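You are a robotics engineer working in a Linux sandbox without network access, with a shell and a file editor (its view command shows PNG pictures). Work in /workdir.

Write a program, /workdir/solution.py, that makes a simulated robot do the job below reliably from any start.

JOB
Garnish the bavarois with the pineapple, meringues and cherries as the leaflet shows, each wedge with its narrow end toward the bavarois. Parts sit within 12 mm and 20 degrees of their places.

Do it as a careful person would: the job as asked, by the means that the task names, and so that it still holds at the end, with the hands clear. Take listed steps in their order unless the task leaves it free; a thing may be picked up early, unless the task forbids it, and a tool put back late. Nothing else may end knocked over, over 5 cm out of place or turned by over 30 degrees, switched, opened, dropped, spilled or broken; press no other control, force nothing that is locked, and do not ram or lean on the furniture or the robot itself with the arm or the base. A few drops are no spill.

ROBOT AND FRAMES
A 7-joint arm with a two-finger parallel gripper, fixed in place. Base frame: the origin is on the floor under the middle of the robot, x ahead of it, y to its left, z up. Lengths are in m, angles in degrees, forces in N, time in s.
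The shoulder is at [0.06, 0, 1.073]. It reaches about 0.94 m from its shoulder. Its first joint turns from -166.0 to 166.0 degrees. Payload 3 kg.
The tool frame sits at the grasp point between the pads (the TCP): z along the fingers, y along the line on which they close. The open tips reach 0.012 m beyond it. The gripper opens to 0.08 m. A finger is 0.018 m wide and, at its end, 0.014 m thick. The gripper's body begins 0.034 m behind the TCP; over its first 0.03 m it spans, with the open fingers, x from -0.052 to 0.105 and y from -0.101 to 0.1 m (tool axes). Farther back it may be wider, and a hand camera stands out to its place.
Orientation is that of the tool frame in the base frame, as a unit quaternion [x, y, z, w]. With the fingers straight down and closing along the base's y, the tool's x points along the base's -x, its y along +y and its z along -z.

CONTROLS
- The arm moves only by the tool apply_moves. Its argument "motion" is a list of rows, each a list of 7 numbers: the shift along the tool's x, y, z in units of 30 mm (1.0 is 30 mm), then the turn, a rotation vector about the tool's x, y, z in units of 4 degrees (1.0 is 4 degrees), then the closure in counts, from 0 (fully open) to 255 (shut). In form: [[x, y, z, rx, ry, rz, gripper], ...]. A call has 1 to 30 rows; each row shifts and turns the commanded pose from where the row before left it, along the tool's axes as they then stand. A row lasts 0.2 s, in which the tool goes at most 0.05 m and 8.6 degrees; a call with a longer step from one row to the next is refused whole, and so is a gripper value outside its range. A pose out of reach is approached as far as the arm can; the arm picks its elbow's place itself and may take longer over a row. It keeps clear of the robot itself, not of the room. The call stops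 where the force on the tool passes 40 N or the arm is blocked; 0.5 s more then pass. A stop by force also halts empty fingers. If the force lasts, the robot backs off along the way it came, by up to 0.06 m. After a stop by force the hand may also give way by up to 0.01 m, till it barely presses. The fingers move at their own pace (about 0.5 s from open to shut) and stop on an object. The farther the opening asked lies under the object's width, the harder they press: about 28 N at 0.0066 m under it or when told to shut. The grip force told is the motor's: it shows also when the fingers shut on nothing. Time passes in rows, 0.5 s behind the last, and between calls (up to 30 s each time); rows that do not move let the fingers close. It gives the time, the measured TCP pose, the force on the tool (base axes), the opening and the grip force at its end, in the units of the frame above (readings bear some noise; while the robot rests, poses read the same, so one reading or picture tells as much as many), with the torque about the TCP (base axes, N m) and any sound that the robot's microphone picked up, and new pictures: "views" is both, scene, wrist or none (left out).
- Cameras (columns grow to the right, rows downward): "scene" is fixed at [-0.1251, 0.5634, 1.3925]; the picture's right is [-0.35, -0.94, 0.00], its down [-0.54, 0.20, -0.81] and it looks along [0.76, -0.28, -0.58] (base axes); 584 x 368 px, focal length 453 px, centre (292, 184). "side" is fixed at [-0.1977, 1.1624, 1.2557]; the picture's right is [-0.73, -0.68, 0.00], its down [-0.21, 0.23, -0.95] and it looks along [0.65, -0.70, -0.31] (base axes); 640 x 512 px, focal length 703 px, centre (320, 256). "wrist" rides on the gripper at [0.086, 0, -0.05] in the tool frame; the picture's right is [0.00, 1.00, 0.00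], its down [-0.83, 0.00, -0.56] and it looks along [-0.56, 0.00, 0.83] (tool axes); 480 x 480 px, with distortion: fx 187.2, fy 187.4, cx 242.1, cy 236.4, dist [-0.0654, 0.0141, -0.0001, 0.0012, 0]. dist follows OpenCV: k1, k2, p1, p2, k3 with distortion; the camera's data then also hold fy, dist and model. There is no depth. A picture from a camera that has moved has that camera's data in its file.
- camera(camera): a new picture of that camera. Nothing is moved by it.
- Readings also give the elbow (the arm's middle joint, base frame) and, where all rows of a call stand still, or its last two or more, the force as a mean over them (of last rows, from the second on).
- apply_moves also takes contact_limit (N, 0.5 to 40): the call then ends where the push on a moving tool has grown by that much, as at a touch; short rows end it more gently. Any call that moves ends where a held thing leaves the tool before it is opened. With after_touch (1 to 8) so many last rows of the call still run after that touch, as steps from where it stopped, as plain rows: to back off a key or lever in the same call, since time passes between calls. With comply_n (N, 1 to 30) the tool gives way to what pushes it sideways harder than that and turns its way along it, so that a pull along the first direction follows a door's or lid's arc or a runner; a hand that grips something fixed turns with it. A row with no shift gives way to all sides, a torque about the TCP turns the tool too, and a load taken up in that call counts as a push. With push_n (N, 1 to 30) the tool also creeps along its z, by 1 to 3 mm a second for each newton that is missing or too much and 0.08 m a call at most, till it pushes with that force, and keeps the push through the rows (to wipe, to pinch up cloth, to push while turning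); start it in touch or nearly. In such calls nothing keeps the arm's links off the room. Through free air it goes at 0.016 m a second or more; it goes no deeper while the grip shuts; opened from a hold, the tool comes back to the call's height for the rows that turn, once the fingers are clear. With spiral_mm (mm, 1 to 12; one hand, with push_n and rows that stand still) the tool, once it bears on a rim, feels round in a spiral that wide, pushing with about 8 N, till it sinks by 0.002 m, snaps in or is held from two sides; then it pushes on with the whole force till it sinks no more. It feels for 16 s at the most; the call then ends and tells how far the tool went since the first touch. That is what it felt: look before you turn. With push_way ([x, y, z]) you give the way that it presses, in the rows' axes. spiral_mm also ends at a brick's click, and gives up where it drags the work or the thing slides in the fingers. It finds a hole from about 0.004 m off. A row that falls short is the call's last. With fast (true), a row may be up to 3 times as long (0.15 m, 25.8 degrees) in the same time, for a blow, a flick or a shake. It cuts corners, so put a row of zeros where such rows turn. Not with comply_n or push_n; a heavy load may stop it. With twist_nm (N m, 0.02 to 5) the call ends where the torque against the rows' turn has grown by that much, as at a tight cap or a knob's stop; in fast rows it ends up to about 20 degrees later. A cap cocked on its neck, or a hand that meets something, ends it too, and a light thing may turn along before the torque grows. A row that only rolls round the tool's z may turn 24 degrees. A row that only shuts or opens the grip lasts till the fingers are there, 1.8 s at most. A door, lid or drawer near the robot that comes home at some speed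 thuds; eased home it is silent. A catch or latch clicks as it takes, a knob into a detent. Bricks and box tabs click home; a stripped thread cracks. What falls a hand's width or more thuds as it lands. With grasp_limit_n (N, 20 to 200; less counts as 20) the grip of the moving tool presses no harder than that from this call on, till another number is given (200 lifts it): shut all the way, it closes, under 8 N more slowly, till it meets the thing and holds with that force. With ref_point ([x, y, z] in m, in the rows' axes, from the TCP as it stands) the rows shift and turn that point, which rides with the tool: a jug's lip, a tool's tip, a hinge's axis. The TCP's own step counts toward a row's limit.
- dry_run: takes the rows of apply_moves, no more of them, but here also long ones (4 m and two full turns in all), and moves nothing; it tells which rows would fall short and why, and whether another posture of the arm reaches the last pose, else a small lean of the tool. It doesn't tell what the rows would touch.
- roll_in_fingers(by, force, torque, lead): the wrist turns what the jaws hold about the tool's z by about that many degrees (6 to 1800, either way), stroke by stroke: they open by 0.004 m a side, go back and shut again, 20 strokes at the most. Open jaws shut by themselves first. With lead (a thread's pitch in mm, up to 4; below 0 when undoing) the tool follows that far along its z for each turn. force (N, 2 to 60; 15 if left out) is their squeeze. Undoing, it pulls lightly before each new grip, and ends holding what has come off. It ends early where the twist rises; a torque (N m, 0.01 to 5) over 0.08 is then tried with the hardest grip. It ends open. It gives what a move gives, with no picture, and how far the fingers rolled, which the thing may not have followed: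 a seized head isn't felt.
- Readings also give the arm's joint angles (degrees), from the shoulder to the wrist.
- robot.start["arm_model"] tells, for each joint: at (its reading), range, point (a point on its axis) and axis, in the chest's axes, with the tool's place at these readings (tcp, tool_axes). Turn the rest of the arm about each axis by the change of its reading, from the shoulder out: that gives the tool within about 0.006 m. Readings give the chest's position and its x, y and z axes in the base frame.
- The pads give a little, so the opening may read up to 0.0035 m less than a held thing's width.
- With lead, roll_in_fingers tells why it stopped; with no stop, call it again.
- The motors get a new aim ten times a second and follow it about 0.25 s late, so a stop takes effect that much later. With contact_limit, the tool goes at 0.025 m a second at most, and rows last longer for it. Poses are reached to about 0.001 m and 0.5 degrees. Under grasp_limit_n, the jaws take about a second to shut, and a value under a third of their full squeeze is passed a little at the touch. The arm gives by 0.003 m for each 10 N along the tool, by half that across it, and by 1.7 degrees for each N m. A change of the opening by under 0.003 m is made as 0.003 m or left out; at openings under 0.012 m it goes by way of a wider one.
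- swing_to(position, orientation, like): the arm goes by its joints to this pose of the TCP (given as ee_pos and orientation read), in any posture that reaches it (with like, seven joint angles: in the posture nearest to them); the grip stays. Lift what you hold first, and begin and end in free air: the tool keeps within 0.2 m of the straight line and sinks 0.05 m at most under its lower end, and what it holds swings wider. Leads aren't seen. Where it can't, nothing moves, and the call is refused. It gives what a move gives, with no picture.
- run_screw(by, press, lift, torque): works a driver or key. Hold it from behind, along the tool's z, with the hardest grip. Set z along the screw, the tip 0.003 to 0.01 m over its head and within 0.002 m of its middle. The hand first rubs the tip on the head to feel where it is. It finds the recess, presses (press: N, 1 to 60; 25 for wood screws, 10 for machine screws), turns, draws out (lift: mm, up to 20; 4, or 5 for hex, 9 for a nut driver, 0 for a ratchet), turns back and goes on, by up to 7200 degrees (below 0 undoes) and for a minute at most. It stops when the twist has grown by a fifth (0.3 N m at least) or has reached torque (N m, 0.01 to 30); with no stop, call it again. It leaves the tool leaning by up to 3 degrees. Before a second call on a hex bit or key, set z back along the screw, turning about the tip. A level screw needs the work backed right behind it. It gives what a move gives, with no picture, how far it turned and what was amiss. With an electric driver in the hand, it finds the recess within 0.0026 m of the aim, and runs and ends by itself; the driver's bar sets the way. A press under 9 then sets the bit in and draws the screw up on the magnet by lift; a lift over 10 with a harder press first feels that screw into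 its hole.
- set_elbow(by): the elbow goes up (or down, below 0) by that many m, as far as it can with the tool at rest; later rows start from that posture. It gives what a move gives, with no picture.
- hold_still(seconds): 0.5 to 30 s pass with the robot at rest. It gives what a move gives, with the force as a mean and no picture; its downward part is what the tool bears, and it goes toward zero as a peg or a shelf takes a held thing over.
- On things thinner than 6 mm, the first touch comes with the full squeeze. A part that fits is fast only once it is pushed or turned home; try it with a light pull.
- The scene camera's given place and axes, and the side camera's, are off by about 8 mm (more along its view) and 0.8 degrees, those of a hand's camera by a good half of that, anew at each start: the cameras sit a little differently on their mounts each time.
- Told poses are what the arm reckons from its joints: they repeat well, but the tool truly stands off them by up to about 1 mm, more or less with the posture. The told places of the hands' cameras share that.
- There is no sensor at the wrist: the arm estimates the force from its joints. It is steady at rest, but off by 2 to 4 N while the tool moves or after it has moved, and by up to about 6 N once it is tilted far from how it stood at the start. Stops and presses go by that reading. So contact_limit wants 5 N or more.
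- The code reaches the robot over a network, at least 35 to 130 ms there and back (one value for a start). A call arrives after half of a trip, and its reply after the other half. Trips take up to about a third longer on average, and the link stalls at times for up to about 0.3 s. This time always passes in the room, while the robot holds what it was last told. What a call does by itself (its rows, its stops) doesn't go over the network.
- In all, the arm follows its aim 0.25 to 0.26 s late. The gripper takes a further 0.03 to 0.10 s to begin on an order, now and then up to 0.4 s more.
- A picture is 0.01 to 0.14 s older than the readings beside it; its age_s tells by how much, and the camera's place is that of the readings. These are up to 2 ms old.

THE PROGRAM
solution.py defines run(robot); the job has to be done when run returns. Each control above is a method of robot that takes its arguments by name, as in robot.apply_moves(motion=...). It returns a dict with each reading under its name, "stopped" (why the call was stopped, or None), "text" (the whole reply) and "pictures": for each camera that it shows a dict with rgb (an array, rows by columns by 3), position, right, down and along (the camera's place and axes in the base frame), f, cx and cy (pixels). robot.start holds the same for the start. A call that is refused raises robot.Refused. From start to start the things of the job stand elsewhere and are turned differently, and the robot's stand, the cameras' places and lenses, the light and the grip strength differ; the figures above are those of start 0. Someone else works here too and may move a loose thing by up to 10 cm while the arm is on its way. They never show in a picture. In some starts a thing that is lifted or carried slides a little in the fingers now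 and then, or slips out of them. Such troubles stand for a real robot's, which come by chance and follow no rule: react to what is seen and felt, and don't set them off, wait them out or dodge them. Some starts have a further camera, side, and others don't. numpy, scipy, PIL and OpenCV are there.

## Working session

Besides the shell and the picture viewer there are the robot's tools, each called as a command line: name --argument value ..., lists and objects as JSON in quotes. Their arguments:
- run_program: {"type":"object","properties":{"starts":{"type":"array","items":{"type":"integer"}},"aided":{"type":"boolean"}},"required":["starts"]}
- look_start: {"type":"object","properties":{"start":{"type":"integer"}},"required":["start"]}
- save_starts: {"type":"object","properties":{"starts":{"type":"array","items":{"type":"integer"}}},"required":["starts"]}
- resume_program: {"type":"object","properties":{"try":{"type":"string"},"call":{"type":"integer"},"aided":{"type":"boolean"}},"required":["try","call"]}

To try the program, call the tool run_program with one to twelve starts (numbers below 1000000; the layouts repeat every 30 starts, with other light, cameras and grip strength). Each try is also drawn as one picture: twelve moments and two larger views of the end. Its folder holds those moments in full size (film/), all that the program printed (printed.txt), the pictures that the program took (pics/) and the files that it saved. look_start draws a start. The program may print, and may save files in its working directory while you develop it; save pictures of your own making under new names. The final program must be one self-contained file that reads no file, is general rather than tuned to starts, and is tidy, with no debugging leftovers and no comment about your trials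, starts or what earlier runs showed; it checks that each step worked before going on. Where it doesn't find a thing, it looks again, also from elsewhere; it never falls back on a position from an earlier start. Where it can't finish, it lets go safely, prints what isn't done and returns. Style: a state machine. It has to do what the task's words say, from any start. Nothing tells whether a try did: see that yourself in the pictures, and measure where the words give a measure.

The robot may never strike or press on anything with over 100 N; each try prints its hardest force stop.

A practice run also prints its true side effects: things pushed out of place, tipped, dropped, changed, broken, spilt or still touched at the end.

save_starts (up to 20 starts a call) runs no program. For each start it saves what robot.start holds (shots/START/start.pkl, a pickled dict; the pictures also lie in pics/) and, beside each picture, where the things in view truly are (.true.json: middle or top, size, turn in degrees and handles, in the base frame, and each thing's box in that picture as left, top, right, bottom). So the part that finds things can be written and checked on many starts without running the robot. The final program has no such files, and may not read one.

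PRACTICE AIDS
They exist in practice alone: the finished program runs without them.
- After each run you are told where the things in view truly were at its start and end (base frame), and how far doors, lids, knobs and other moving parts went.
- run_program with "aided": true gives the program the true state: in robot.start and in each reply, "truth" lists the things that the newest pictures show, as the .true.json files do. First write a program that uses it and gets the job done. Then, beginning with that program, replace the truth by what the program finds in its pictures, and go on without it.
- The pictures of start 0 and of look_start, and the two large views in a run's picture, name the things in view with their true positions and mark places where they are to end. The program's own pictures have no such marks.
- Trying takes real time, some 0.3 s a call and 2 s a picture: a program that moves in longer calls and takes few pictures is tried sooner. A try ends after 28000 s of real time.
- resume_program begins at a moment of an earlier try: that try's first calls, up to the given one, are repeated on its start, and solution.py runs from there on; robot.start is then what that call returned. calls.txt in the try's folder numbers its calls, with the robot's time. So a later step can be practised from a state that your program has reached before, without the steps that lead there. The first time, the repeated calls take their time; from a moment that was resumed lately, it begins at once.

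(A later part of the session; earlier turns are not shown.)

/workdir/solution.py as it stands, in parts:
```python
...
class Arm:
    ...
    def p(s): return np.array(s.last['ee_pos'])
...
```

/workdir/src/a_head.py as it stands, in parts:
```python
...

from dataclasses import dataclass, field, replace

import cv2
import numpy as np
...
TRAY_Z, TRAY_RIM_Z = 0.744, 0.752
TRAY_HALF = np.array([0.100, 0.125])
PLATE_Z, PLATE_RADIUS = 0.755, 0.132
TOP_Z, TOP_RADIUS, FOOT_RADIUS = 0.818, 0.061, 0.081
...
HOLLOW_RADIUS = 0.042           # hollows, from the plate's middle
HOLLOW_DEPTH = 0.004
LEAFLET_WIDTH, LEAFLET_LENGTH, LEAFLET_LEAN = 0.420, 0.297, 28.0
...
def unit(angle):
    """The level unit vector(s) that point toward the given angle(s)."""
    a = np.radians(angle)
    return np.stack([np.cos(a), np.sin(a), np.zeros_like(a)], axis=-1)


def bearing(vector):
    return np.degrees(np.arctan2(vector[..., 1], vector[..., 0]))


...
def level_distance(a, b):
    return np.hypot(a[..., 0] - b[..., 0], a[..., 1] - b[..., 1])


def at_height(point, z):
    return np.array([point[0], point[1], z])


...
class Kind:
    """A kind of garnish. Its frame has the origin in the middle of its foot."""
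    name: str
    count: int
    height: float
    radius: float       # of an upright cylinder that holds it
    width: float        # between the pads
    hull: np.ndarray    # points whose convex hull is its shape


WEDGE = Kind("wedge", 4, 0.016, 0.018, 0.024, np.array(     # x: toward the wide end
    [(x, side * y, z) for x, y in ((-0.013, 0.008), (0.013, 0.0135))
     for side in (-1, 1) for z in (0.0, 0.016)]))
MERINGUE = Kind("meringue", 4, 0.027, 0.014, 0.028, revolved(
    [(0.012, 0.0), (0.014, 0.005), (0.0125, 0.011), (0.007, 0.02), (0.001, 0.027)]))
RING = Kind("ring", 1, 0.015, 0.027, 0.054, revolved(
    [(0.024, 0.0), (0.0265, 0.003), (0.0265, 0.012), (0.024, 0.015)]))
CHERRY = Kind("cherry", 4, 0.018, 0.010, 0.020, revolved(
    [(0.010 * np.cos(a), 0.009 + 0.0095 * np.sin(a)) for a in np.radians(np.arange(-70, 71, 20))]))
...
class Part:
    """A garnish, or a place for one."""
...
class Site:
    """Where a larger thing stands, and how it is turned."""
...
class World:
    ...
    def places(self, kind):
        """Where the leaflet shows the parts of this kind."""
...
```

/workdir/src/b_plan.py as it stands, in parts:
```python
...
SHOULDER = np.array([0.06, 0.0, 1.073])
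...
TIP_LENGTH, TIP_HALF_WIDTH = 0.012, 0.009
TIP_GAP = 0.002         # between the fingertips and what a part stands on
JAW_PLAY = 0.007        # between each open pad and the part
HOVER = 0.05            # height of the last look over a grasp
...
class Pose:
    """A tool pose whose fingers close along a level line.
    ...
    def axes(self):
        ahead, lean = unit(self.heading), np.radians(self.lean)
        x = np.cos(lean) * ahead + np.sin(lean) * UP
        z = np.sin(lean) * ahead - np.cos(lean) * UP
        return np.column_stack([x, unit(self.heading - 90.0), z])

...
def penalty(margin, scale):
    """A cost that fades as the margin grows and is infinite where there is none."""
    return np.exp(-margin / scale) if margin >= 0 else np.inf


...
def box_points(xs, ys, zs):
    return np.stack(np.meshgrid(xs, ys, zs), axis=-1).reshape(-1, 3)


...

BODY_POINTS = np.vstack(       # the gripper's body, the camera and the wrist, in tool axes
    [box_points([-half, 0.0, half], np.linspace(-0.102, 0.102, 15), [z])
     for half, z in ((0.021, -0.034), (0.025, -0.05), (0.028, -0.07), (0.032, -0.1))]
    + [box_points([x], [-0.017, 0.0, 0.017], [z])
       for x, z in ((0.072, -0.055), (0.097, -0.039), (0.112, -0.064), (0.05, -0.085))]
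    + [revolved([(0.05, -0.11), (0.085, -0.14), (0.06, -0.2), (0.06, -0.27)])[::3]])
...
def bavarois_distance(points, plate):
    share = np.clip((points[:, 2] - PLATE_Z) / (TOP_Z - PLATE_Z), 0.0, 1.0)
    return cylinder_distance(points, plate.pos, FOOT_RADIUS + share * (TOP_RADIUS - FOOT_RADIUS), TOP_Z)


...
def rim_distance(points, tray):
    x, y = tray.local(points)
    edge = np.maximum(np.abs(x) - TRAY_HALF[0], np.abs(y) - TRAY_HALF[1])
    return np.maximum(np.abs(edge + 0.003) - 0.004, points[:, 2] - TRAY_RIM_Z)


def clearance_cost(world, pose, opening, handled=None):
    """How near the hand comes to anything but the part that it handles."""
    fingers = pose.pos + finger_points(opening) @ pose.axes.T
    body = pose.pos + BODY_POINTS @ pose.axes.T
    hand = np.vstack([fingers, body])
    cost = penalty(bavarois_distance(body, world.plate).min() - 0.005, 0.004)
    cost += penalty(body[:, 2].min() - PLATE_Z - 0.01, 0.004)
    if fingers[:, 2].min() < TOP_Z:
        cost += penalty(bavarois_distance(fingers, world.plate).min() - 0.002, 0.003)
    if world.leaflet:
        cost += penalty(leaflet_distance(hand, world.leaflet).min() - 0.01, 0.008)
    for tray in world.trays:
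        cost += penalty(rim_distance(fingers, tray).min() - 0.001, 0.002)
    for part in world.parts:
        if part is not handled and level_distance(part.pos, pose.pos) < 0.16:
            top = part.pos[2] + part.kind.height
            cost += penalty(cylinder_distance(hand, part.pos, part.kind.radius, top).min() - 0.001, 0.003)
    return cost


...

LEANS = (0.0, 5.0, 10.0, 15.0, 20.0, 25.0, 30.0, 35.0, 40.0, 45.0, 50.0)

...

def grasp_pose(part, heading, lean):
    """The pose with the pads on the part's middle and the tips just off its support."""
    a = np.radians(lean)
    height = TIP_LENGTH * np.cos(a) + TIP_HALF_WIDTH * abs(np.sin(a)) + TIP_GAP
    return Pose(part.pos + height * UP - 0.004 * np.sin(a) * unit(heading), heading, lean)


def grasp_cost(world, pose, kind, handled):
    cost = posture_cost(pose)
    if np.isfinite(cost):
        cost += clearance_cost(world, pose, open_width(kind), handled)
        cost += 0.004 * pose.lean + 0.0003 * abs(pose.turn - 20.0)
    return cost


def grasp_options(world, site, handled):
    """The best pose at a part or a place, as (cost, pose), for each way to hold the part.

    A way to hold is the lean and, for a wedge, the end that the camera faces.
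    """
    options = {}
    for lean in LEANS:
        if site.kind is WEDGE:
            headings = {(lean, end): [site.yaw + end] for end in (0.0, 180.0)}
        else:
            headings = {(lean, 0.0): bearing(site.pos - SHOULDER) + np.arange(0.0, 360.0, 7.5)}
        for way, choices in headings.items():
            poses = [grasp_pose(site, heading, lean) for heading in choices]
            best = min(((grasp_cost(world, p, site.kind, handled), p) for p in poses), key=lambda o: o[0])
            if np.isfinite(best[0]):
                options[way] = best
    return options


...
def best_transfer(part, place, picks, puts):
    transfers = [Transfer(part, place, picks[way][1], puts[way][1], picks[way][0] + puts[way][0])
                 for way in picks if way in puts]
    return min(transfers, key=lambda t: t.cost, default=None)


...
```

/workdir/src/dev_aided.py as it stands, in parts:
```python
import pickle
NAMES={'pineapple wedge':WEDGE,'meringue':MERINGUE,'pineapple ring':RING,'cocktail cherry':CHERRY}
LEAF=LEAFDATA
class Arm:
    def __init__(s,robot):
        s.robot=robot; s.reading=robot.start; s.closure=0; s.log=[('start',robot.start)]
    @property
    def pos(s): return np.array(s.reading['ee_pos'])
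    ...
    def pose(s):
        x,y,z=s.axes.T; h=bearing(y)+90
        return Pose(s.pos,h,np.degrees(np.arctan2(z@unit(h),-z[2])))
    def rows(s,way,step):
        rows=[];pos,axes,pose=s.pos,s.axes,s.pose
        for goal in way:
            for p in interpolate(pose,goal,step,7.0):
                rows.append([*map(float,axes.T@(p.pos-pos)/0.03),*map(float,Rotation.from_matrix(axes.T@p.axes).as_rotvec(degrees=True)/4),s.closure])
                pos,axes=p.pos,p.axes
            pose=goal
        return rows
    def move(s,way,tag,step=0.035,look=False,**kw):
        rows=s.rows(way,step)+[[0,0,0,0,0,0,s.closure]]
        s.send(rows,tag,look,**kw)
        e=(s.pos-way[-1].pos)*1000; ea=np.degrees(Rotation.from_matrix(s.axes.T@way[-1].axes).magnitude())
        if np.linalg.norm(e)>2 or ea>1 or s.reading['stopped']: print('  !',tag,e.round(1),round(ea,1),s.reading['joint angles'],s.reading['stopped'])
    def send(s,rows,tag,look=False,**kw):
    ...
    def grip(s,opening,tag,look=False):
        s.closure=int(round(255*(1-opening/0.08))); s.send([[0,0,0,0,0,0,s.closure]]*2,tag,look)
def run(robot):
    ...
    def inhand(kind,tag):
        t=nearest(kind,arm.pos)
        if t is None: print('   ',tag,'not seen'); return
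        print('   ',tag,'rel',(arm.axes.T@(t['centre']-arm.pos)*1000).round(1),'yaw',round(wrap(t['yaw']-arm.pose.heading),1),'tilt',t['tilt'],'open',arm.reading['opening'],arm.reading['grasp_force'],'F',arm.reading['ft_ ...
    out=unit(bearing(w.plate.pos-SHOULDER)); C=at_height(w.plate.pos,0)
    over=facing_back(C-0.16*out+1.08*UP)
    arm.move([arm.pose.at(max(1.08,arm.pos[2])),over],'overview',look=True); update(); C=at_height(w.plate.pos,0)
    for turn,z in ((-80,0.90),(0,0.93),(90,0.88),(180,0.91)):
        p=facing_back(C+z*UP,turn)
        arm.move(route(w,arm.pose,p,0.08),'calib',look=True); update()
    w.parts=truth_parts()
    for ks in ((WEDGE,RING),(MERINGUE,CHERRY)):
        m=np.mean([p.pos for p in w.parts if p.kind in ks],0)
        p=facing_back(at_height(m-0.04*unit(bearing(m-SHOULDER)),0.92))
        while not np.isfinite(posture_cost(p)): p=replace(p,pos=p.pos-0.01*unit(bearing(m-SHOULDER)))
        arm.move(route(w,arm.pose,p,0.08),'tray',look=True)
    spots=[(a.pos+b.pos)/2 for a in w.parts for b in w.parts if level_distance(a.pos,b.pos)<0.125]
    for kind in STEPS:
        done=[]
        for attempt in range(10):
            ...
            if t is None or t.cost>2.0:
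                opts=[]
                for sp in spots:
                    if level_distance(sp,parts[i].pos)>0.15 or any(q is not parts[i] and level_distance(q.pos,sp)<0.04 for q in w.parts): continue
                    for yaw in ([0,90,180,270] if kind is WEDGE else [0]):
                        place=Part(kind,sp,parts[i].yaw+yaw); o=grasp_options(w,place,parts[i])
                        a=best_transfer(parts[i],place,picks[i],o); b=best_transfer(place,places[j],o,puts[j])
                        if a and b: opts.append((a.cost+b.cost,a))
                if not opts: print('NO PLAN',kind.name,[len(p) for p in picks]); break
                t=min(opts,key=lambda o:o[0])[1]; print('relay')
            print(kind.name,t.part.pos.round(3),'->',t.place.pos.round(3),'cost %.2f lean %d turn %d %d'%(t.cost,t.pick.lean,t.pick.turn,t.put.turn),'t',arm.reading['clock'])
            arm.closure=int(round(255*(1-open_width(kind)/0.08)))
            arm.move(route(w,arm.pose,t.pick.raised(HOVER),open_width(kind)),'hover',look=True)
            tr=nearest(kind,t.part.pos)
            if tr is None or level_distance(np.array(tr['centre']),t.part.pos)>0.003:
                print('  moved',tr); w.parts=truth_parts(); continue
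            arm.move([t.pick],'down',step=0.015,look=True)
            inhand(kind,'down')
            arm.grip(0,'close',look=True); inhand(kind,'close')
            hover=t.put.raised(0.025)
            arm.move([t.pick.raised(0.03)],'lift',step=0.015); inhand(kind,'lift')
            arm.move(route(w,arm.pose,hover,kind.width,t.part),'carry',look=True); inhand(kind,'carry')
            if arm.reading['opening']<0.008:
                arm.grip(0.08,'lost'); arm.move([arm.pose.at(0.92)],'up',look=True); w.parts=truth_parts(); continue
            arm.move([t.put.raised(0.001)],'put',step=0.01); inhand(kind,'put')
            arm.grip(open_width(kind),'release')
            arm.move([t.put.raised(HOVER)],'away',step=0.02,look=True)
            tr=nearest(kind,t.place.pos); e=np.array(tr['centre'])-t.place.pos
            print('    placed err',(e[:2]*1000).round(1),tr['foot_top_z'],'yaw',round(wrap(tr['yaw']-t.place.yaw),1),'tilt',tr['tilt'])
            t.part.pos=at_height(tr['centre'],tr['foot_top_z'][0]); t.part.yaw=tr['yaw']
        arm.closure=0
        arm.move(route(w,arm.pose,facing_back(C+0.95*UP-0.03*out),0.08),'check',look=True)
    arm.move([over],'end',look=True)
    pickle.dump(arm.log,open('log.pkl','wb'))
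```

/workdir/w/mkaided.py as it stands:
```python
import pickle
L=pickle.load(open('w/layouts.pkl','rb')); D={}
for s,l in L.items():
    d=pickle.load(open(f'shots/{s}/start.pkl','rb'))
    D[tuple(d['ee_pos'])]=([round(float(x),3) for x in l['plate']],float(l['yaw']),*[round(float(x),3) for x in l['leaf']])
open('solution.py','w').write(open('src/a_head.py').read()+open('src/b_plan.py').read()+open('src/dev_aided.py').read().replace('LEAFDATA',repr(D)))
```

```bash
cd /workdir; python3 - <<'E'
import re
a=open('src/a_head.py').read()
a=a.replace("PLATE_Z, PLATE_RADIUS = 0.755, 0.132","PLATE_Z, PLATE_RIM_Z = 0.748, 0.755\nPLATE_WELL_RADIUS, PLATE_RADIUS = 0.114, 0.132")
a=a.replace("HOLLOW_DEPTH = 0.004","HOLLOW_DEPTH = 0.002")
a=a.replace("""    width: float        # between the pads
""","""    width: float        # between the pads
    squeeze_to: float   # the opening to ask for; a brittle part gets a light pinch
    tip_gaps: tuple     # heights of the fingertips over its foot at which it holds well
""")
a=a.replace('Kind("wedge", 4, 0.016, 0.018, 0.024, np.array(     # x: toward the wide end','Kind("wedge", 4, 0.016, 0.018, 0.025, 0.0, (0.002, 0.005), np.array(   # x: toward the wide end')
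a=a.replace('0.014, 0.028, revolved','0.014, 0.028, 0.0257, (0.002, 0.004), revolved')
a=a.replace('0.027, 0.054, revolved','0.027, 0.054, 0.0, (0.004,), revolved')
a=a.replace('0.010, 0.020, revolved','0.010, 0.020, 0.0, (0.005,), revolved')
open('src/a_head.py','w').write(a)
b=open('src/b_plan.py').read()
b=b.replace("TIP_GAP = 0.002         # between the fingertips and what a part stands on\n","")
b=b.replace("# the gripper's body, the camera and the wrist, in tool axes","# the gripper's body, the block on its back, the camera and the wrist")
b=b.replace("""    + [box_points([x], [-0.017, 0.0, 0.017], [z])
       for x, z in ((0.072, -0.055), (0.097, -0.039), (0.112, -0.064), (0.05, -0.085))]""","""    + [box_points([-0.053, -0.038], np.linspace(-0.03, 0.03, 5), [-0.045, -0.065, -0.09])]
    + [box_points([x], [-0.015, 0.0, 0.015], [z])
       for x, z in ((0.075, -0.056), (0.096, -0.042), (0.111, -0.064), (0.05, -0.085))]""")
b=b.replace("""def clearance_cost""","""def plate_rim_distance(points, plate):
    radius = level_distance(points, plate.pos)
    surface = np.interp(radius, [PLATE_WELL_RADIUS - 0.01, PLATE_WELL_RADIUS, PLATE_RADIUS - 0.004],
                        [PLATE_Z - 0.005, PLATE_Z, PLATE_RIM_Z])
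    return np.maximum(points[:, 2] - surface, radius - PLATE_RADIUS)


def clearance_cost""")
b=b.replace("""    cost += penalty(body[:, 2].min() - PLATE_Z - 0.01, 0.004)
""","""    cost += penalty(body[:, 2].min() - PLATE_RIM_Z - 0.01, 0.004)
    cost += 0.3 * penalty(plate_rim_distance(fingers, world.plate).min(), 0.002)
""")
b=b.replace("bavarois_distance(body, world.plate).min() - 0.005, 0.004)","bavarois_distance(body, world.plate).min() - 0.004, 0.004)")
b=b.replace("LEANS = (0.0, 5.0, 10.0, 15.0, 20.0, 25.0, 30.0, 35.0, 40.0, 45.0, 50.0)","LEANS = (-25.0, -20.0, -15.0, 0.0, 7.0, 12.0, 15.0, 20.0, 25.0, 30.0, 35.0, 40.0, 45.0, 50.0)")
b=b.replace("def grasp_pose(part, heading, lean):","def grasp_pose(part, heading, lean, tip_gap):").replace("+ TIP_GAP","+ tip_gap")
b=b.replace("0.004 * pose.lean","0.004 * abs(pose.lean)")
b=b.replace("A way to hold is the lean and, for a wedge,","A way to hold is the lean, the height of the tips and, for a wedge,")
b=b.replace("""    for lean in LEANS:
        if site.kind is WEDGE:
            headings = {(lean, end): [site.yaw + end] for end in (0.0, 180.0)}
        else:
            headings = {(lean, 0.0): bearing(site.pos - SHOULDER) + np.arange(0.0, 360.0, 7.5)}
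        for way, choices in headings.items():
            poses = [grasp_pose(site, heading, lean) for heading in choices]
            best = min(((grasp_cost(world, p, site.kind, handled), p) for p in poses), key=lambda o: o[0])
            if np.isfinite(best[0]):
                options[way] = best
""","""    if site.kind is WEDGE:
        headings = {end: [site.yaw + end] for end in (0.0, 180.0)}
    else:
        headings = {0.0: bearing(site.pos - SHOULDER) + np.arange(0.0, 360.0, 7.5)}
    for lean, tip_gap, end in product(LEANS, site.kind.tip_gaps, headings):
        poses = [grasp_pose(site, heading, lean, tip_gap) for heading in headings[end]]
        cost, pose = min(((grasp_cost(world, p, site.kind, handled), p) for p in poses), key=lambda o: o[0])
        if np.isfinite(cost):
            options[lean, tip_gap, end] = cost + 20.0 * tip_gap, pose
""")
open('src/b_plan.py','w').write(b)
a=open('src/a_head.py').read().replace("from dataclasses import dataclass, field, replace\n","from dataclasses import dataclass, field, replace\nfrom itertools import product\n")
open('src/a_head.py','w').write(a)
d=open('src/dev_aided.py').read()
d=d.replace("s.log=[('start',robot.start)]","s.log=[('start',robot.start)]; s.cp,s.ca=s.pos,s.axes")
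d=d.replace("x,y,z=s.axes.T; h=bearing(y)+90\n        return Pose(s.pos,","x,y,z=s.ca.T; h=bearing(y)+90\n        return Pose(s.cp,")
d=d.replace("pos,axes,pose=s.pos,s.axes,s.pose","pos,axes,pose=s.cp,s.ca,s.pose")
d=d.replace("""        if np.linalg.norm(e)>2 or ea>1 or s.reading['stopped']: print('  !',tag,e.round(1),round(ea,1),s.reading['joint angles'],s.reading['stopped'])""",
"""        s.cp,s.ca=way[-1].pos,way[-1].axes
        if np.linalg.norm(e)>1.5 or ea>.8 or s.reading['stopped']:
            print('  !',tag,e.round(1),round(ea,1),s.reading['joint angles'],s.reading['ft_force'],s.reading['stopped'],[l for l in s.reading['text'].split('\\n') if l.split(':')[0] not in s.robot.start and 'joints allow' not in l])
            if s.reading['stopped'] or np.linalg.norm(s.reading['ft_force'])<5: s.cp,s.ca=s.pos,s.axes""")
d=d.replace("arm.grip(0,'close',look=True)","arm.grip(kind.squeeze_to,'close',look=True)")
d=d.replace("if arm.reading['opening']<0.008:","if arm.reading['opening']<0.008 or arm.reading['grasp_force']<1:")
d=d.replace("""    for ks in ((WEDGE,RING)""","""    rg=[p for p in w.parts if p.kind is RING][0]; sw=[p for p in w.parts if p.kind in (MERINGUE,CHERRY)]
    w.trays=[Site(rg.pos-0.075*unit(rg.yaw+90),rg.yaw),Site(np.mean([p.pos for p in sw],0)+0.003*unit(sw[0].yaw+90),sw[0].yaw)]
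    for ks in ((WEDGE,RING)""")
d=d.replace("""print('  moved',tr); w.parts""","""print('  moved',tr and tr['centre']); robot.hold_still(seconds=1); w.parts""")
d=d.replace("lean %d turn %d %d'%(t.cost,t.pick.lean,","lean %d h %.1f turn %d %d'%(t.cost,t.pick.lean,1000*(t.pick.pos[2]-t.part.pos[2]),")
d=d.replace("            inhand(kind,'down')\n","")
d=d.replace("""    arm.move([over],'end',look=True)
""","""    arm.move([over],'end',look=True)
    pickle.dump(arm.log,open('log.pkl','wb'))
""",1)
open('src/dev_aided.py','w').write(d)
E
python3 w/mkaided.py; cat > w/plantest.py <<'E'
import sys,pickle,time; sys.path.insert(0,'.')
from solution import *
Ls=pickle.load(open('w/layouts.pkl','rb'))
NAMES={'pineapple wedge':WEDGE,'meringue':MERINGUE,'pineapple ring':RING,'cocktail cherry':CHERRY}
for s in map(int,sys.argv[1:]):
    l=Ls[s]; w=World(Site(np.array([*l['plate'],0]),l['yaw']+45),Site(np.array([*l['leaf'][:2],0]),l['leaf'][2]))
    w.parts=[Part(NAMES[t['name']],at_height(t['centre'],t['foot_top_z'][0]),t['yaw']) for t in l['things'] if t['name'] in NAMES]
    rg=[p for p in w.parts if p.kind is RING][0]; sw=[p for p in w.parts if p.kind in (MERINGUE,CHERRY)]
    w.trays=[Site(rg.pos-0.075*unit(rg.yaw+90),rg.yaw),Site(np.mean([p.pos for p in sw],0)+0.003*unit(sw[0].yaw+90),sw[0].yaw)]
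    line=str(s)
    for kind in (WEDGE,MERINGUE):
        parts=[p for p in w.parts if p.kind is kind]; places=w.places(kind)
        picks=[grasp_options(w,p,p) for p in parts]; puts=[grasp_options(w,p,None) for p in places]
        T=[[best_transfer(a,b,pa,pb) for b,pb in zip(places,puts)] for a,pa in zip(parts,picks)]
        M=np.array([[t.cost if t else 50 for t in row] for row in T]); ri,ci=linear_sum_assignment(M)
        mn=lambda o:min([v[0] for v in o.values()],default=9.9)
        line+=' | pick '+' '.join('%.1f'%mn(o) for o in picks)+' put '+' '.join('%.1f'%mn(o) for o in puts)+' : '+' '.join('%.1f(%d)'%(M[i,j],T[i][j].pick.lean if T[i][j] else 0) for i,j in zip(ri,ci))
        for i,j in zip(ri,ci): parts[i].pos=places[j].pos; parts[i].yaw=places[j].yaw
    print(line,flush=True)
E
time python3 w/plantest.py $(seq 0 29)
```

```text
0 | pick 0.1 0.1 0.1 0.0 put 0.3 0.3 0.7 0.3 : 0.5(20) 0.4(20) 0.5(15) 1.1(-15) | pick 0.9 0.2 0.3 0.1 put 0.4 0.3 0.4 0.4 : 1.3(30) 0.9(25) 0.7(20) 0.5(15)
1 | pick 0.1 0.1 0.1 0.0 put 0.4 0.3 0.6 0.3 : 0.5(20) 0.4(20) 0.6(15) 1.1(-15) | pick 0.8 0.2 0.2 0.0 put 0.4 0.3 0.4 0.4 : 1.1(30) 0.8(20) 0.7(15) 0.5(15)
2 | pick 0.1 0.1 0.1 0.1 put 0.4 0.3 1.1 0.3 : 1.4(-15) 0.4(20) 0.4(20) 0.7(15) | pick 0.1 0.1 0.0 0.0 put 0.4 0.3 0.5 0.4 : 0.7(15) 0.5(20) 0.5(20) 0.5(20)
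3 | pick 0.1 0.1 0.1 0.1 put 0.3 0.3 0.7 0.3 : 0.5(20) 0.4(20) 0.5(15) 1.2(-15) | pick 0.9 0.1 0.2 0.0 put 0.3 0.3 0.5 0.3 : 1.5(25) 0.5(20) 0.6(20) 0.7(15)
4 | pick 0.1 0.1 0.1 0.0 put 9.9 0.3 0.7 0.3 : 50.0(0) 0.4(20) 0.4(20) 1.1(-15) | pick 0.8 0.2 0.2 0.0 put 1.2 1.1 0.4 0.4 : 1.2(30) 0.9(20) 1.5(15) 1.3(15)
5 | pick 0.1 0.1 0.1 0.1 put 0.5 0.3 0.7 0.3 : 0.5(20) 0.4(20) 0.7(15) 1.2(-15) | pick 0.5 0.1 0.2 0.0 put 0.4 0.3 0.4 0.3 : 0.9(30) 0.9(15) 0.7(15) 0.5(20)
6 | pick 0.1 0.1 0.1 0.0 put 0.3 0.3 0.6 0.3 : 0.5(20) 0.4(20) 0.5(20) 1.1(-15) | pick 0.6 0.2 0.2 0.0 put 0.3 0.3 0.4 0.3 : 1.0(30) 0.8(15) 0.6(15) 0.5(20)
7 | pick 0.1 0.1 0.1 0.0 put 0.3 0.3 0.7 0.3 : 0.5(20) 0.4(20) 0.5(20) 1.1(-15) | pick 0.6 0.2 0.2 0.0 put 0.3 0.3 0.4 0.4 : 1.0(30) 0.8(15) 0.5(20) 0.4(20)
8 | pick 0.1 0.1 0.1 0.1 put 0.6 0.3 0.8 0.3 : 0.5(20) 0.4(20) 0.8(12) 1.3(-15) | pick 0.1 0.1 0.0 0.0 put 0.5 0.5 0.6 0.3 : 0.8(15) 0.7(15) 0.7(15) 0.5(20)
9 | pick 0.1 0.1 0.1 0.1 put 0.4 0.3 0.6 0.3 : 0.5(20) 0.4(20) 0.6(15) 1.1(-15) | pick 0.6 0.2 0.2 0.0 put 0.4 0.3 0.4 0.4 : 1.0(30) 0.9(15) 0.5(20) 0.5(20)
10 | pick 0.1 0.1 0.1 0.1 put 0.3 0.3 0.6 0.3 : 0.5(20) 0.4(20) 0.5(15) 1.1(-15) | pick 0.6 0.2 0.2 0.0 put 0.4 0.3 0.4 0.4 : 1.0(30) 0.8(15) 0.7(15) 0.4(20)
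11 | pick 0.1 0.1 0.1 0.0 put 0.3 0.3 0.9 0.3 : 0.5(20) 0.4(20) 0.5(20) 1.2(-15) | pick 0.2 0.1 0.0 0.0 put 0.3 0.3 0.5 0.4 : 1.0(30) 0.4(20) 0.5(20) 0.6(15)
12 | pick 0.1 0.1 0.1 0.1 put 0.3 0.3 0.6 0.3 : 0.5(20) 0.4(20) 0.5(15) 1.1(-15) | pick 1.2 0.2 0.4 0.0 put 0.3 0.3 0.5 0.3 : 1.5(30) 0.7(20) 0.7(20) 0.6(15)
13 | pick 0.1 0.1 0.1 0.1 put 0.2 0.3 0.8 0.3 : 0.4(20) 0.4(20) 0.5(20) 1.3(-15) | pick 0.1 0.0 0.0 0.0 put 0.3 0.3 0.5 0.3 : 1.1(15) 0.5(20) 0.4(20) 0.5(20)
14 | pick 0.1 0.1 0.1 0.1 put 0.2 0.3 0.6 0.3 : 0.5(20) 0.4(20) 0.5(20) 1.2(-15) | pick 1.1 0.2 0.4 0.1 put 0.3 0.3 0.5 0.3 : 1.4(30) 0.8(20) 0.7(20) 0.7(15)
15 | pick 0.1 0.1 0.1 0.0 put 0.7 0.3 0.6 0.3 : 0.5(20) 0.4(20) 0.8(12) 1.1(-15) | pick 0.9 0.2 0.2 0.1 put 0.5 0.3 0.3 0.4 : 1.4(30) 0.9(15) 0.6(20) 0.5(20)
16 | pick 0.1 0.1 0.1 0.0 put 0.7 0.3 0.6 0.3 : 0.9(12) 0.4(20) 0.4(20) 1.1(-15) | pick 1.0 0.3 0.2 0.1 put 0.5 0.3 0.3 0.4 : 1.4(30) 0.7(20) 0.5(20) 0.7(15)
17 | pick 0.1 0.1 0.1 0.1 put 0.4 0.3 0.7 0.3 : 1.2(-15) 0.4(20) 0.4(20) 0.7(15) | pick 0.6 0.2 0.2 0.0 put 0.3 0.3 0.4 0.3 : 1.0(25) 0.9(20) 0.7(15) 0.5(20)
18 | pick 0.1 0.1 0.1 0.1 put 0.6 0.3 0.8 0.3 : 0.5(20) 0.4(20) 0.8(12) 1.2(-15) | pick 0.9 0.1 0.2 0.0 put 0.4 0.4 0.4 0.4 : 1.5(-20) 0.6(15) 0.8(20) 0.6(15)
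19 | pick 0.1 0.1 0.1 0.0 put 0.3 0.3 0.7 0.3 : 0.5(20) 0.4(20) 0.4(20) 1.1(-15) | pick 0.2 0.1 0.1 0.0 put 0.3 0.3 0.4 0.3 : 0.9(25) 0.6(15) 0.5(20) 0.5(20)
20 | pick 0.1 0.1 0.1 0.0 put 0.4 0.3 0.6 0.3 : 0.7(15) 0.4(20) 0.4(20) 1.1(-15) | pick 9.9 0.4 0.4 0.2 put 0.6 0.3 0.4 0.3 : 50.0(0) 0.8(20) 0.7(25) 0.6(20)
21 | pick 0.1 0.1 0.1 0.1 put 0.3 0.3 0.6 0.3 : 0.5(20) 0.4(20) 0.5(15) 1.1(-15) | pick 1.0 0.2 0.3 0.1 put 0.4 0.3 0.4 0.4 : 1.4(30) 0.9(25) 0.7(20) 0.5(15)
22 | pick 0.1 0.1 0.1 0.0 put 0.7 0.3 0.6 0.3 : 0.5(20) 0.4(20) 0.8(12) 1.1(-15) | pick 0.6 0.2 0.2 0.0 put 0.6 0.5 0.4 0.4 : 1.0(30) 0.9(15) 0.6(15) 0.7(15)
23 | pick 0.1 0.1 0.1 0.1 put 0.2 0.3 0.7 0.3 : 0.5(20) 0.4(20) 0.5(20) 1.2(-15) | pick 0.3 0.1 0.2 0.0 put 0.3 0.3 0.5 0.4 : 1.1(25) 0.7(15) 0.5(20) 0.4(20)
24 | pick 0.1 0.1 0.1 0.0 put 0.2 0.3 0.7 0.3 : 0.5(20) 0.4(20) 0.5(20) 1.1(-15) | pick 0.4 0.1 0.2 0.0 put 0.3 0.3 0.5 0.4 : 1.0(25) 0.8(15) 0.5(20) 0.5(20)
25 | pick 0.1 0.1 0.1 0.1 put 0.4 0.3 0.8 0.3 : 0.5(20) 0.4(20) 0.8(15) 1.4(-15) | pick 0.1 0.1 0.0 0.0 put 0.4 0.3 0.8 0.3 : 1.0(12) 0.4(20) 0.5(20) 0.6(15)
26 | pick 0.1 0.1 0.1 0.1 put 0.2 0.3 0.7 0.3 : 0.5(20) 0.4(20) 0.4(20) 1.2(-15) | pick 0.7 0.1 0.2 0.0 put 0.3 0.3 0.4 0.3 : 1.1(30) 0.7(20) 0.7(15) 0.4(20)
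27 | pick 0.1 0.1 0.1 0.1 put 0.5 0.3 0.6 0.3 : 0.5(20) 0.4(20) 0.7(12) 1.1(-15) | pick 0.6 0.2 0.2 0.0 put 0.4 0.4 0.4 0.4 : 1.0(30) 0.8(15) 0.6(20) 0.6(15)
28 | pick 0.2 0.1 0.1 0.1 put 0.3 0.3 0.8 0.3 : 0.5(20) 0.4(20) 0.5(20) 1.4(-15) | pick 0.1 0.1 0.1 0.0 put 0.3 0.3 0.8 0.3 : 1.1(12) 0.4(20) 0.5(20) 0.4(20)
29 | pick 0.2 0.1 0.1 0.1 put 0.2 0.3 0.7 0.3 : 0.5(20) 0.4(20) 0.5(20) 1.2(-15) | pick 0.4 0.1 0.2 0.0 put 0.3 0.3 0.5 0.4 : 1.0(30) 0.9(15) 0.6(20) 0.4(20)
real	2m3.186s
user	2m3.036s
sys	0m0.060s
```

```bash
cd /workdir; python3 - <<'E'
b=open('src/b_plan.py').read()
b=b.replace("""    cost += penalty(body[:, 2].min() - PLATE_RIM_Z - 0.01, 0.004)
""","""    cost += penalty(body[:, 2].min() - TRAY_Z - 0.006, 0.005)
    cost += penalty(plate_rim_distance(body, world.plate).min() - 0.004, 0.004)
""")
b=b.replace("rim_distance(fingers, tray)","rim_distance(hand, tray)")
b=b.replace(".min() - 0.01, 0.008)",".min() - 0.004, 0.01)")
open('src/b_plan.py','w').write(b)
d=open('src/dev_aided.py').read()
d=d.replace("import pickle\n","import pickle,builtins\ndef print(*a):\n    with open('dev.txt','a') as f: builtins.print(*a,file=f)\n")
d=d.replace("if not opts: print('NO PLAN',kind.name,[len(p) for p in picks]); break\n                t=min(opts,key=lambda o:o[0])[1]; print('relay')",
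"if not opts and t is None: print('NO PLAN',kind.name,[len(p) for p in picks]); break\n                if opts and (t is None or min(o[0] for o in opts)+0.3<t.cost): t=min(opts,key=lambda o:o[0])[1]; print('relay')")
open('src/dev_aided.py','w').write(d)
E
python3 w/mkaided.py; python3 w/plantest.py 4 20
```

```text
Traceback (most recent call last):
  File "/workdir/w/plantest.py", line 19, in <module>
    print(line,flush=True)
    ~~~~~^^^^^^^^^^^^^^^^^
TypeError: print() got an unexpected keyword argument 'flush'
```

run_program --starts '[20,22,15,4]' --aided true

```text
start 20: the program ran to its end; ended at 395 s after 175 calls; force stops 0; side effects: garnish meringue1 broken; picture: runs/008_start20/film.png
truly, at the start (base frame, m): pineapple ring middle [0.028, 0.672, 0.751], turned -2.0 degrees; pineapple wedge middle [0.068, 0.521, 0.752], turned 18.0 degrees; meringue middle [0.696, 0.621, 0.757], turned -3.0 degrees; cocktail cherry middle [0.69, 0.502, 0.753], turned -3.0 degrees; pineapple wedge middle [-0.021, 0.523, 0.752], turned 98.0 degrees; meringue middle [0.606, 0.625, 0.757], turned -3.0 degrees; cocktail cherry middle [0.601, 0.506, 0.753], turned -3.0 degrees; pineapple wedge middle [0.071, 0.593, 0.752], turned -157.0 degrees; meringue middle [0.693, 0.559, 0.757], turned -3.0 degrees; cocktail cherry middle [0.688, 0.449, 0.753], turned -3.0 degrees; pineapple wedge middle [-0.019, 0.595, 0.752], turned -62.0 degrees; meringue middle [0.603, 0.563, 0.757], turned -3.0 degrees; cocktail cherry middle [0.598, 0.453, 0.753], turned -3.0 degrees; bavarois middle [0.365, 0.568, 0.779], turned 0.0 degrees
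truly, at the end (base frame, m): pineapple ring middle [0.365, 0.569, 0.825], turned -24.0 degrees; pineapple wedge middle [0.365, 0.666, 0.756], turned 90.0 degrees; meringue middle [0.696, 0.621, 0.757], turned -3.0 degrees; cocktail cherry middle [0.336, 0.597, 0.822], turned 77.0 degrees; pineapple wedge middle [0.266, 0.568, 0.756], turned -180.0 degrees; meringue middle [0.606, 0.626, 0.757], turned -20.0 degrees; cocktail cherry middle [0.395, 0.538, 0.822], turned 64.0 degrees; pineapple wedge middle [0.465, 0.567, 0.756], turned 0.0 degrees; meringue middle [0.296, 0.636, 0.761], turned -86.0 degrees; cocktail cherry middle [0.394, 0.597, 0.822], turned -30.0 degrees; pineapple wedge middle [0.364, 0.469, 0.756], turned -87.0 degrees; meringue middle [0.434, 0.638, 0.761], turned -175.0 degrees; cocktail cherry middle [0.336, 0.538, 0.822], turned -25.0 degrees; bavarois middle [0.365, 0.568, 0.779], turned 0.0 degrees

start 22: the program ran to its end; ended at 430 s after 182 calls; force stops 0; side effects: garnish meringue2 broken; picture: runs/008_start22/film.png
truly, at the start (base frame, m): pineapple ring middle [0.011, 0.645, 0.751], turned 5.0 degrees; pineapple wedge middle [0.069, 0.499, 0.752], turned 25.0 degrees; meringue middle [0.608, 0.64, 0.757], turned 0.0 degrees; cocktail cherry middle [0.608, 0.521, 0.753], turned 0.0 degrees; pineapple wedge middle [-0.02, 0.491, 0.752], turned 105.0 degrees; meringue middle [0.518, 0.641, 0.757], turned 0.0 degrees; cocktail cherry middle [0.518, 0.522, 0.753], turned 0.0 degrees; pineapple wedge middle [0.063, 0.571, 0.752], turned -150.0 degrees; meringue middle [0.608, 0.578, 0.757], turned 0.0 degrees; cocktail cherry middle [0.607, 0.468, 0.753], turned 0.0 degrees; pineapple wedge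 middle [-0.027, 0.563, 0.752], turned -55.0 degrees; meringue middle [0.518, 0.579, 0.757], turned 0.0 degrees; cocktail cherry middle [0.517, 0.469, 0.753], turned 0.0 degrees; bavarois middle [0.315, 0.568, 0.779], turned 0.0 degrees; baking tray middle [0.563, 0.556, 0.746], turned 0.0 degrees
truly, at the end (base frame, m): pineapple ring middle [0.315, 0.567, 0.825], turned 54.0 degrees; pineapple wedge middle [0.217, 0.568, 0.756], turned -180.0 degrees; meringue middle [0.608, 0.641, 0.757], turned 0.0 degrees; cocktail cherry middle [0.344, 0.598, 0.822], turned -18.0 degrees; pineapple wedge middle [0.413, 0.568, 0.756], turned 0.0 degrees; meringue middle [0.518, 0.641, 0.757], turned 0.0 degrees; cocktail cherry middle [0.286, 0.539, 0.822], turned -27.0 degrees; pineapple wedge middle [0.315, 0.665, 0.756], turned 89.0 degrees; meringue middle [0.608, 0.578, 0.757], turned 1.0 degrees; cocktail cherry middle [0.285, 0.597, 0.822], turned 60.0 degrees; pineapple wedge middle [0.315, 0.47, 0.756], turned -90.0 degrees; meringue middle [0.246, 0.637, 0.761], turned -1.0 degrees; cocktail cherry middle [0.345, 0.538, 0.822], turned 61.0 degrees; bavarois middle [0.315, 0.568, 0.779], turned 0.0 degrees; baking tray middle [0.018, 0.57, 0.746], turned 5.0 degrees
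truly, parts that move: white pizza box right back ear turns from 90 (shut) to 0 (open) degrees: 0 at the start, 0 to 0 on the way, 0 at the end; white pizza box right front ear turns from 90 (shut) to 0 (open) degrees: -0 at the start, -0 to -0 on the way, -0 at the end; white pizza box right side turns from 90 (shut) to 0 (open) degrees: 0 at the start, 0 to 0 on the way, 0 at the end

start 15: the program ran to its end; ended at 400 s after 175 calls; force stops 0; side effects: garnish meringue3 broken; picture: runs/008_start15/film.png
truly, at the start (base frame, m): pineapple ring middle [0.488, 0.567, 0.751], turned -57.0 degrees; pineapple wedge middle [0.387, 0.447, 0.752], turned -37.0 degrees; meringue middle [0.913, 0.166, 0.757], turned -40.0 degrees; cocktail cherry middle [0.836, 0.075, 0.753], turned -40.0 degrees; pineapple wedge middle [0.338, 0.523, 0.752], turned 43.0 degrees; meringue middle [0.844, 0.224, 0.757], turned -40.0 degrees; cocktail cherry middle [0.767, 0.133, 0.753], turned -40.0 degrees; pineapple wedge middle [0.447, 0.487, 0.752], turned 148.0 degrees; meringue middle [0.873, 0.119, 0.757], turned -40.0 degrees; cocktail cherry middle [0.802, 0.034, 0.753], turned -40.0 degrees; pineapple wedge middle [0.398, 0.562, 0.752], turned -117.0 degrees; meringue middle [0.804, 0.176, 0.757], turned -40.0 degrees; cocktail cherry middle [0.733, 0.092, 0.753], turned -40.0 degrees; bavarois middle [0.624, 0.32, 0.779], turned -45.0 degrees; baking tray middle [0.425, 0.526, 0.746], turned -57.0 degrees
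truly, at the end (base frame, m): pineapple ring middle [0.624, 0.319, 0.825], turned -57.0 degrees; pineapple wedge middle [0.558, 0.387, 0.756], turned 135.0 degrees; meringue middle [0.913, 0.166, 0.757], turned -40.0 degrees; cocktail cherry middle [0.624, 0.277, 0.822], turned -103.0 degrees; pineapple wedge middle [0.693, 0.251, 0.756], turned -46.0 degrees; meringue middle [0.844, 0.224, 0.757], turned -40.0 degrees; cocktail cherry middle [0.667, 0.319, 0.822], turned -75.0 degrees; pineapple wedge middle [0.694, 0.388, 0.756], turned 46.0 degrees; meringue middle [0.624, 0.417, 0.761], turned -131.0 degrees; cocktail cherry middle [0.583, 0.32, 0.822], turned -72.0 degrees; pineapple wedge middle [0.557, 0.251, 0.756], turned -133.0 degrees; meringue middle [0.804, 0.175, 0.757], turned -39.0 degrees; cocktail cherry middle [0.624, 0.362, 0.822], turned 15.0 degrees; bavarois middle [0.624, 0.32, 0.779], turned -45.0 degrees; baking tray middle [0.425, 0.526, 0.746], turned -57.0 degrees
truly, parts that move: white pizza box right back ear turns from 90 (shut) to 0 (open) degrees: 0 at the start, 0 to 0 on the way, 0 at the end; white pizza box right side turns from 90 (shut) to 0 (open) degrees: 0 at the start, 0 to 0 on the way, 0 at the end; white pizza box right front ear turns from 90 (shut) to 0 (open) degrees: -0 at the start, -0 to -0 on the way, -0 at the end; white pizza box front wall turns from 90 (shut) to 0 (open) degrees: -0 at the start, -0 to -0 on the way, -0 at the end; white pizza box right lid wing turns from 90 (shut) to 0 (open) degrees: 0 at the start, 0 to 0 on the way, 0 at the end; white pizza box lid turns from 90 (shut) to 0 (open) degrees: 0 at the start, 0 to 0 on the way, 0 at the end

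start 4: the program ran to its end; ended at 470 s after 181 calls; force stops 0; side effects: garnish meringue0 broken; picture: runs/008_start4/film.png
truly, at the start (base frame, m): pineapple ring middle [0.024, 0.597, 0.751], turned -4.0 degrees; pineapple wedge middle [0.058, 0.444, 0.752], turned 16.0 degrees; meringue middle [0.649, 0.62, 0.757], turned 8.0 degrees; cocktail cherry middle [0.666, 0.502, 0.753], turned 8.0 degrees; pineapple wedge middle [-0.032, 0.451, 0.752], turned 96.0 degrees; meringue middle [0.56, 0.607, 0.757], turned 8.0 degrees; cocktail cherry middle [0.577, 0.49, 0.753], turned 8.0 degrees; pineapple wedge middle [0.063, 0.515, 0.752], turned -159.0 degrees; meringue middle [0.658, 0.559, 0.757], turned 8.0 degrees; cocktail cherry middle [0.673, 0.45, 0.753], turned 8.0 degrees; pineapple wedge middle [-0.027, 0.522, 0.752], turned -64.0 degrees; meringue middle [0.569, 0.546, 0.757], turned 8.0 degrees; cocktail cherry middle [0.584, 0.437, 0.753], turned 8.0 degrees
truly, at the end (base frame, m): pineapple ring middle [0.314, 0.517, 0.825], turned -25.0 degrees; pineapple wedge middle [0.412, 0.518, 0.756], turned -1.0 degrees; meringue middle [0.648, 0.621, 0.757], turned 9.0 degrees; cocktail cherry middle [0.285, 0.488, 0.822], turned -139.0 degrees; pineapple wedge middle [0.216, 0.517, 0.756], turned -179.0 degrees; meringue middle [0.244, 0.586, 0.761], turned -164.0 degrees; cocktail cherry middle [0.284, 0.547, 0.822], turned 78.0 degrees; pineapple wedge middle [0.314, 0.614, 0.756], turned 90.0 degrees; meringue middle [0.382, 0.587, 0.761], turned -142.0 degrees; cocktail cherry middle [0.344, 0.488, 0.822], turned 61.0 degrees; pineapple wedge middle [0.315, 0.421, 0.756], turned -93.0 degrees; meringue middle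 [0.245, 0.448, 0.761], turned 96.0 degrees; cocktail cherry middle [0.344, 0.549, 0.822], turned -28.0 degrees; bavarois middle [0.315, 0.518, 0.779], turned 0.0 degrees; baking tray middle [0.018, 0.522, 0.746], turned -4.0 degrees
```

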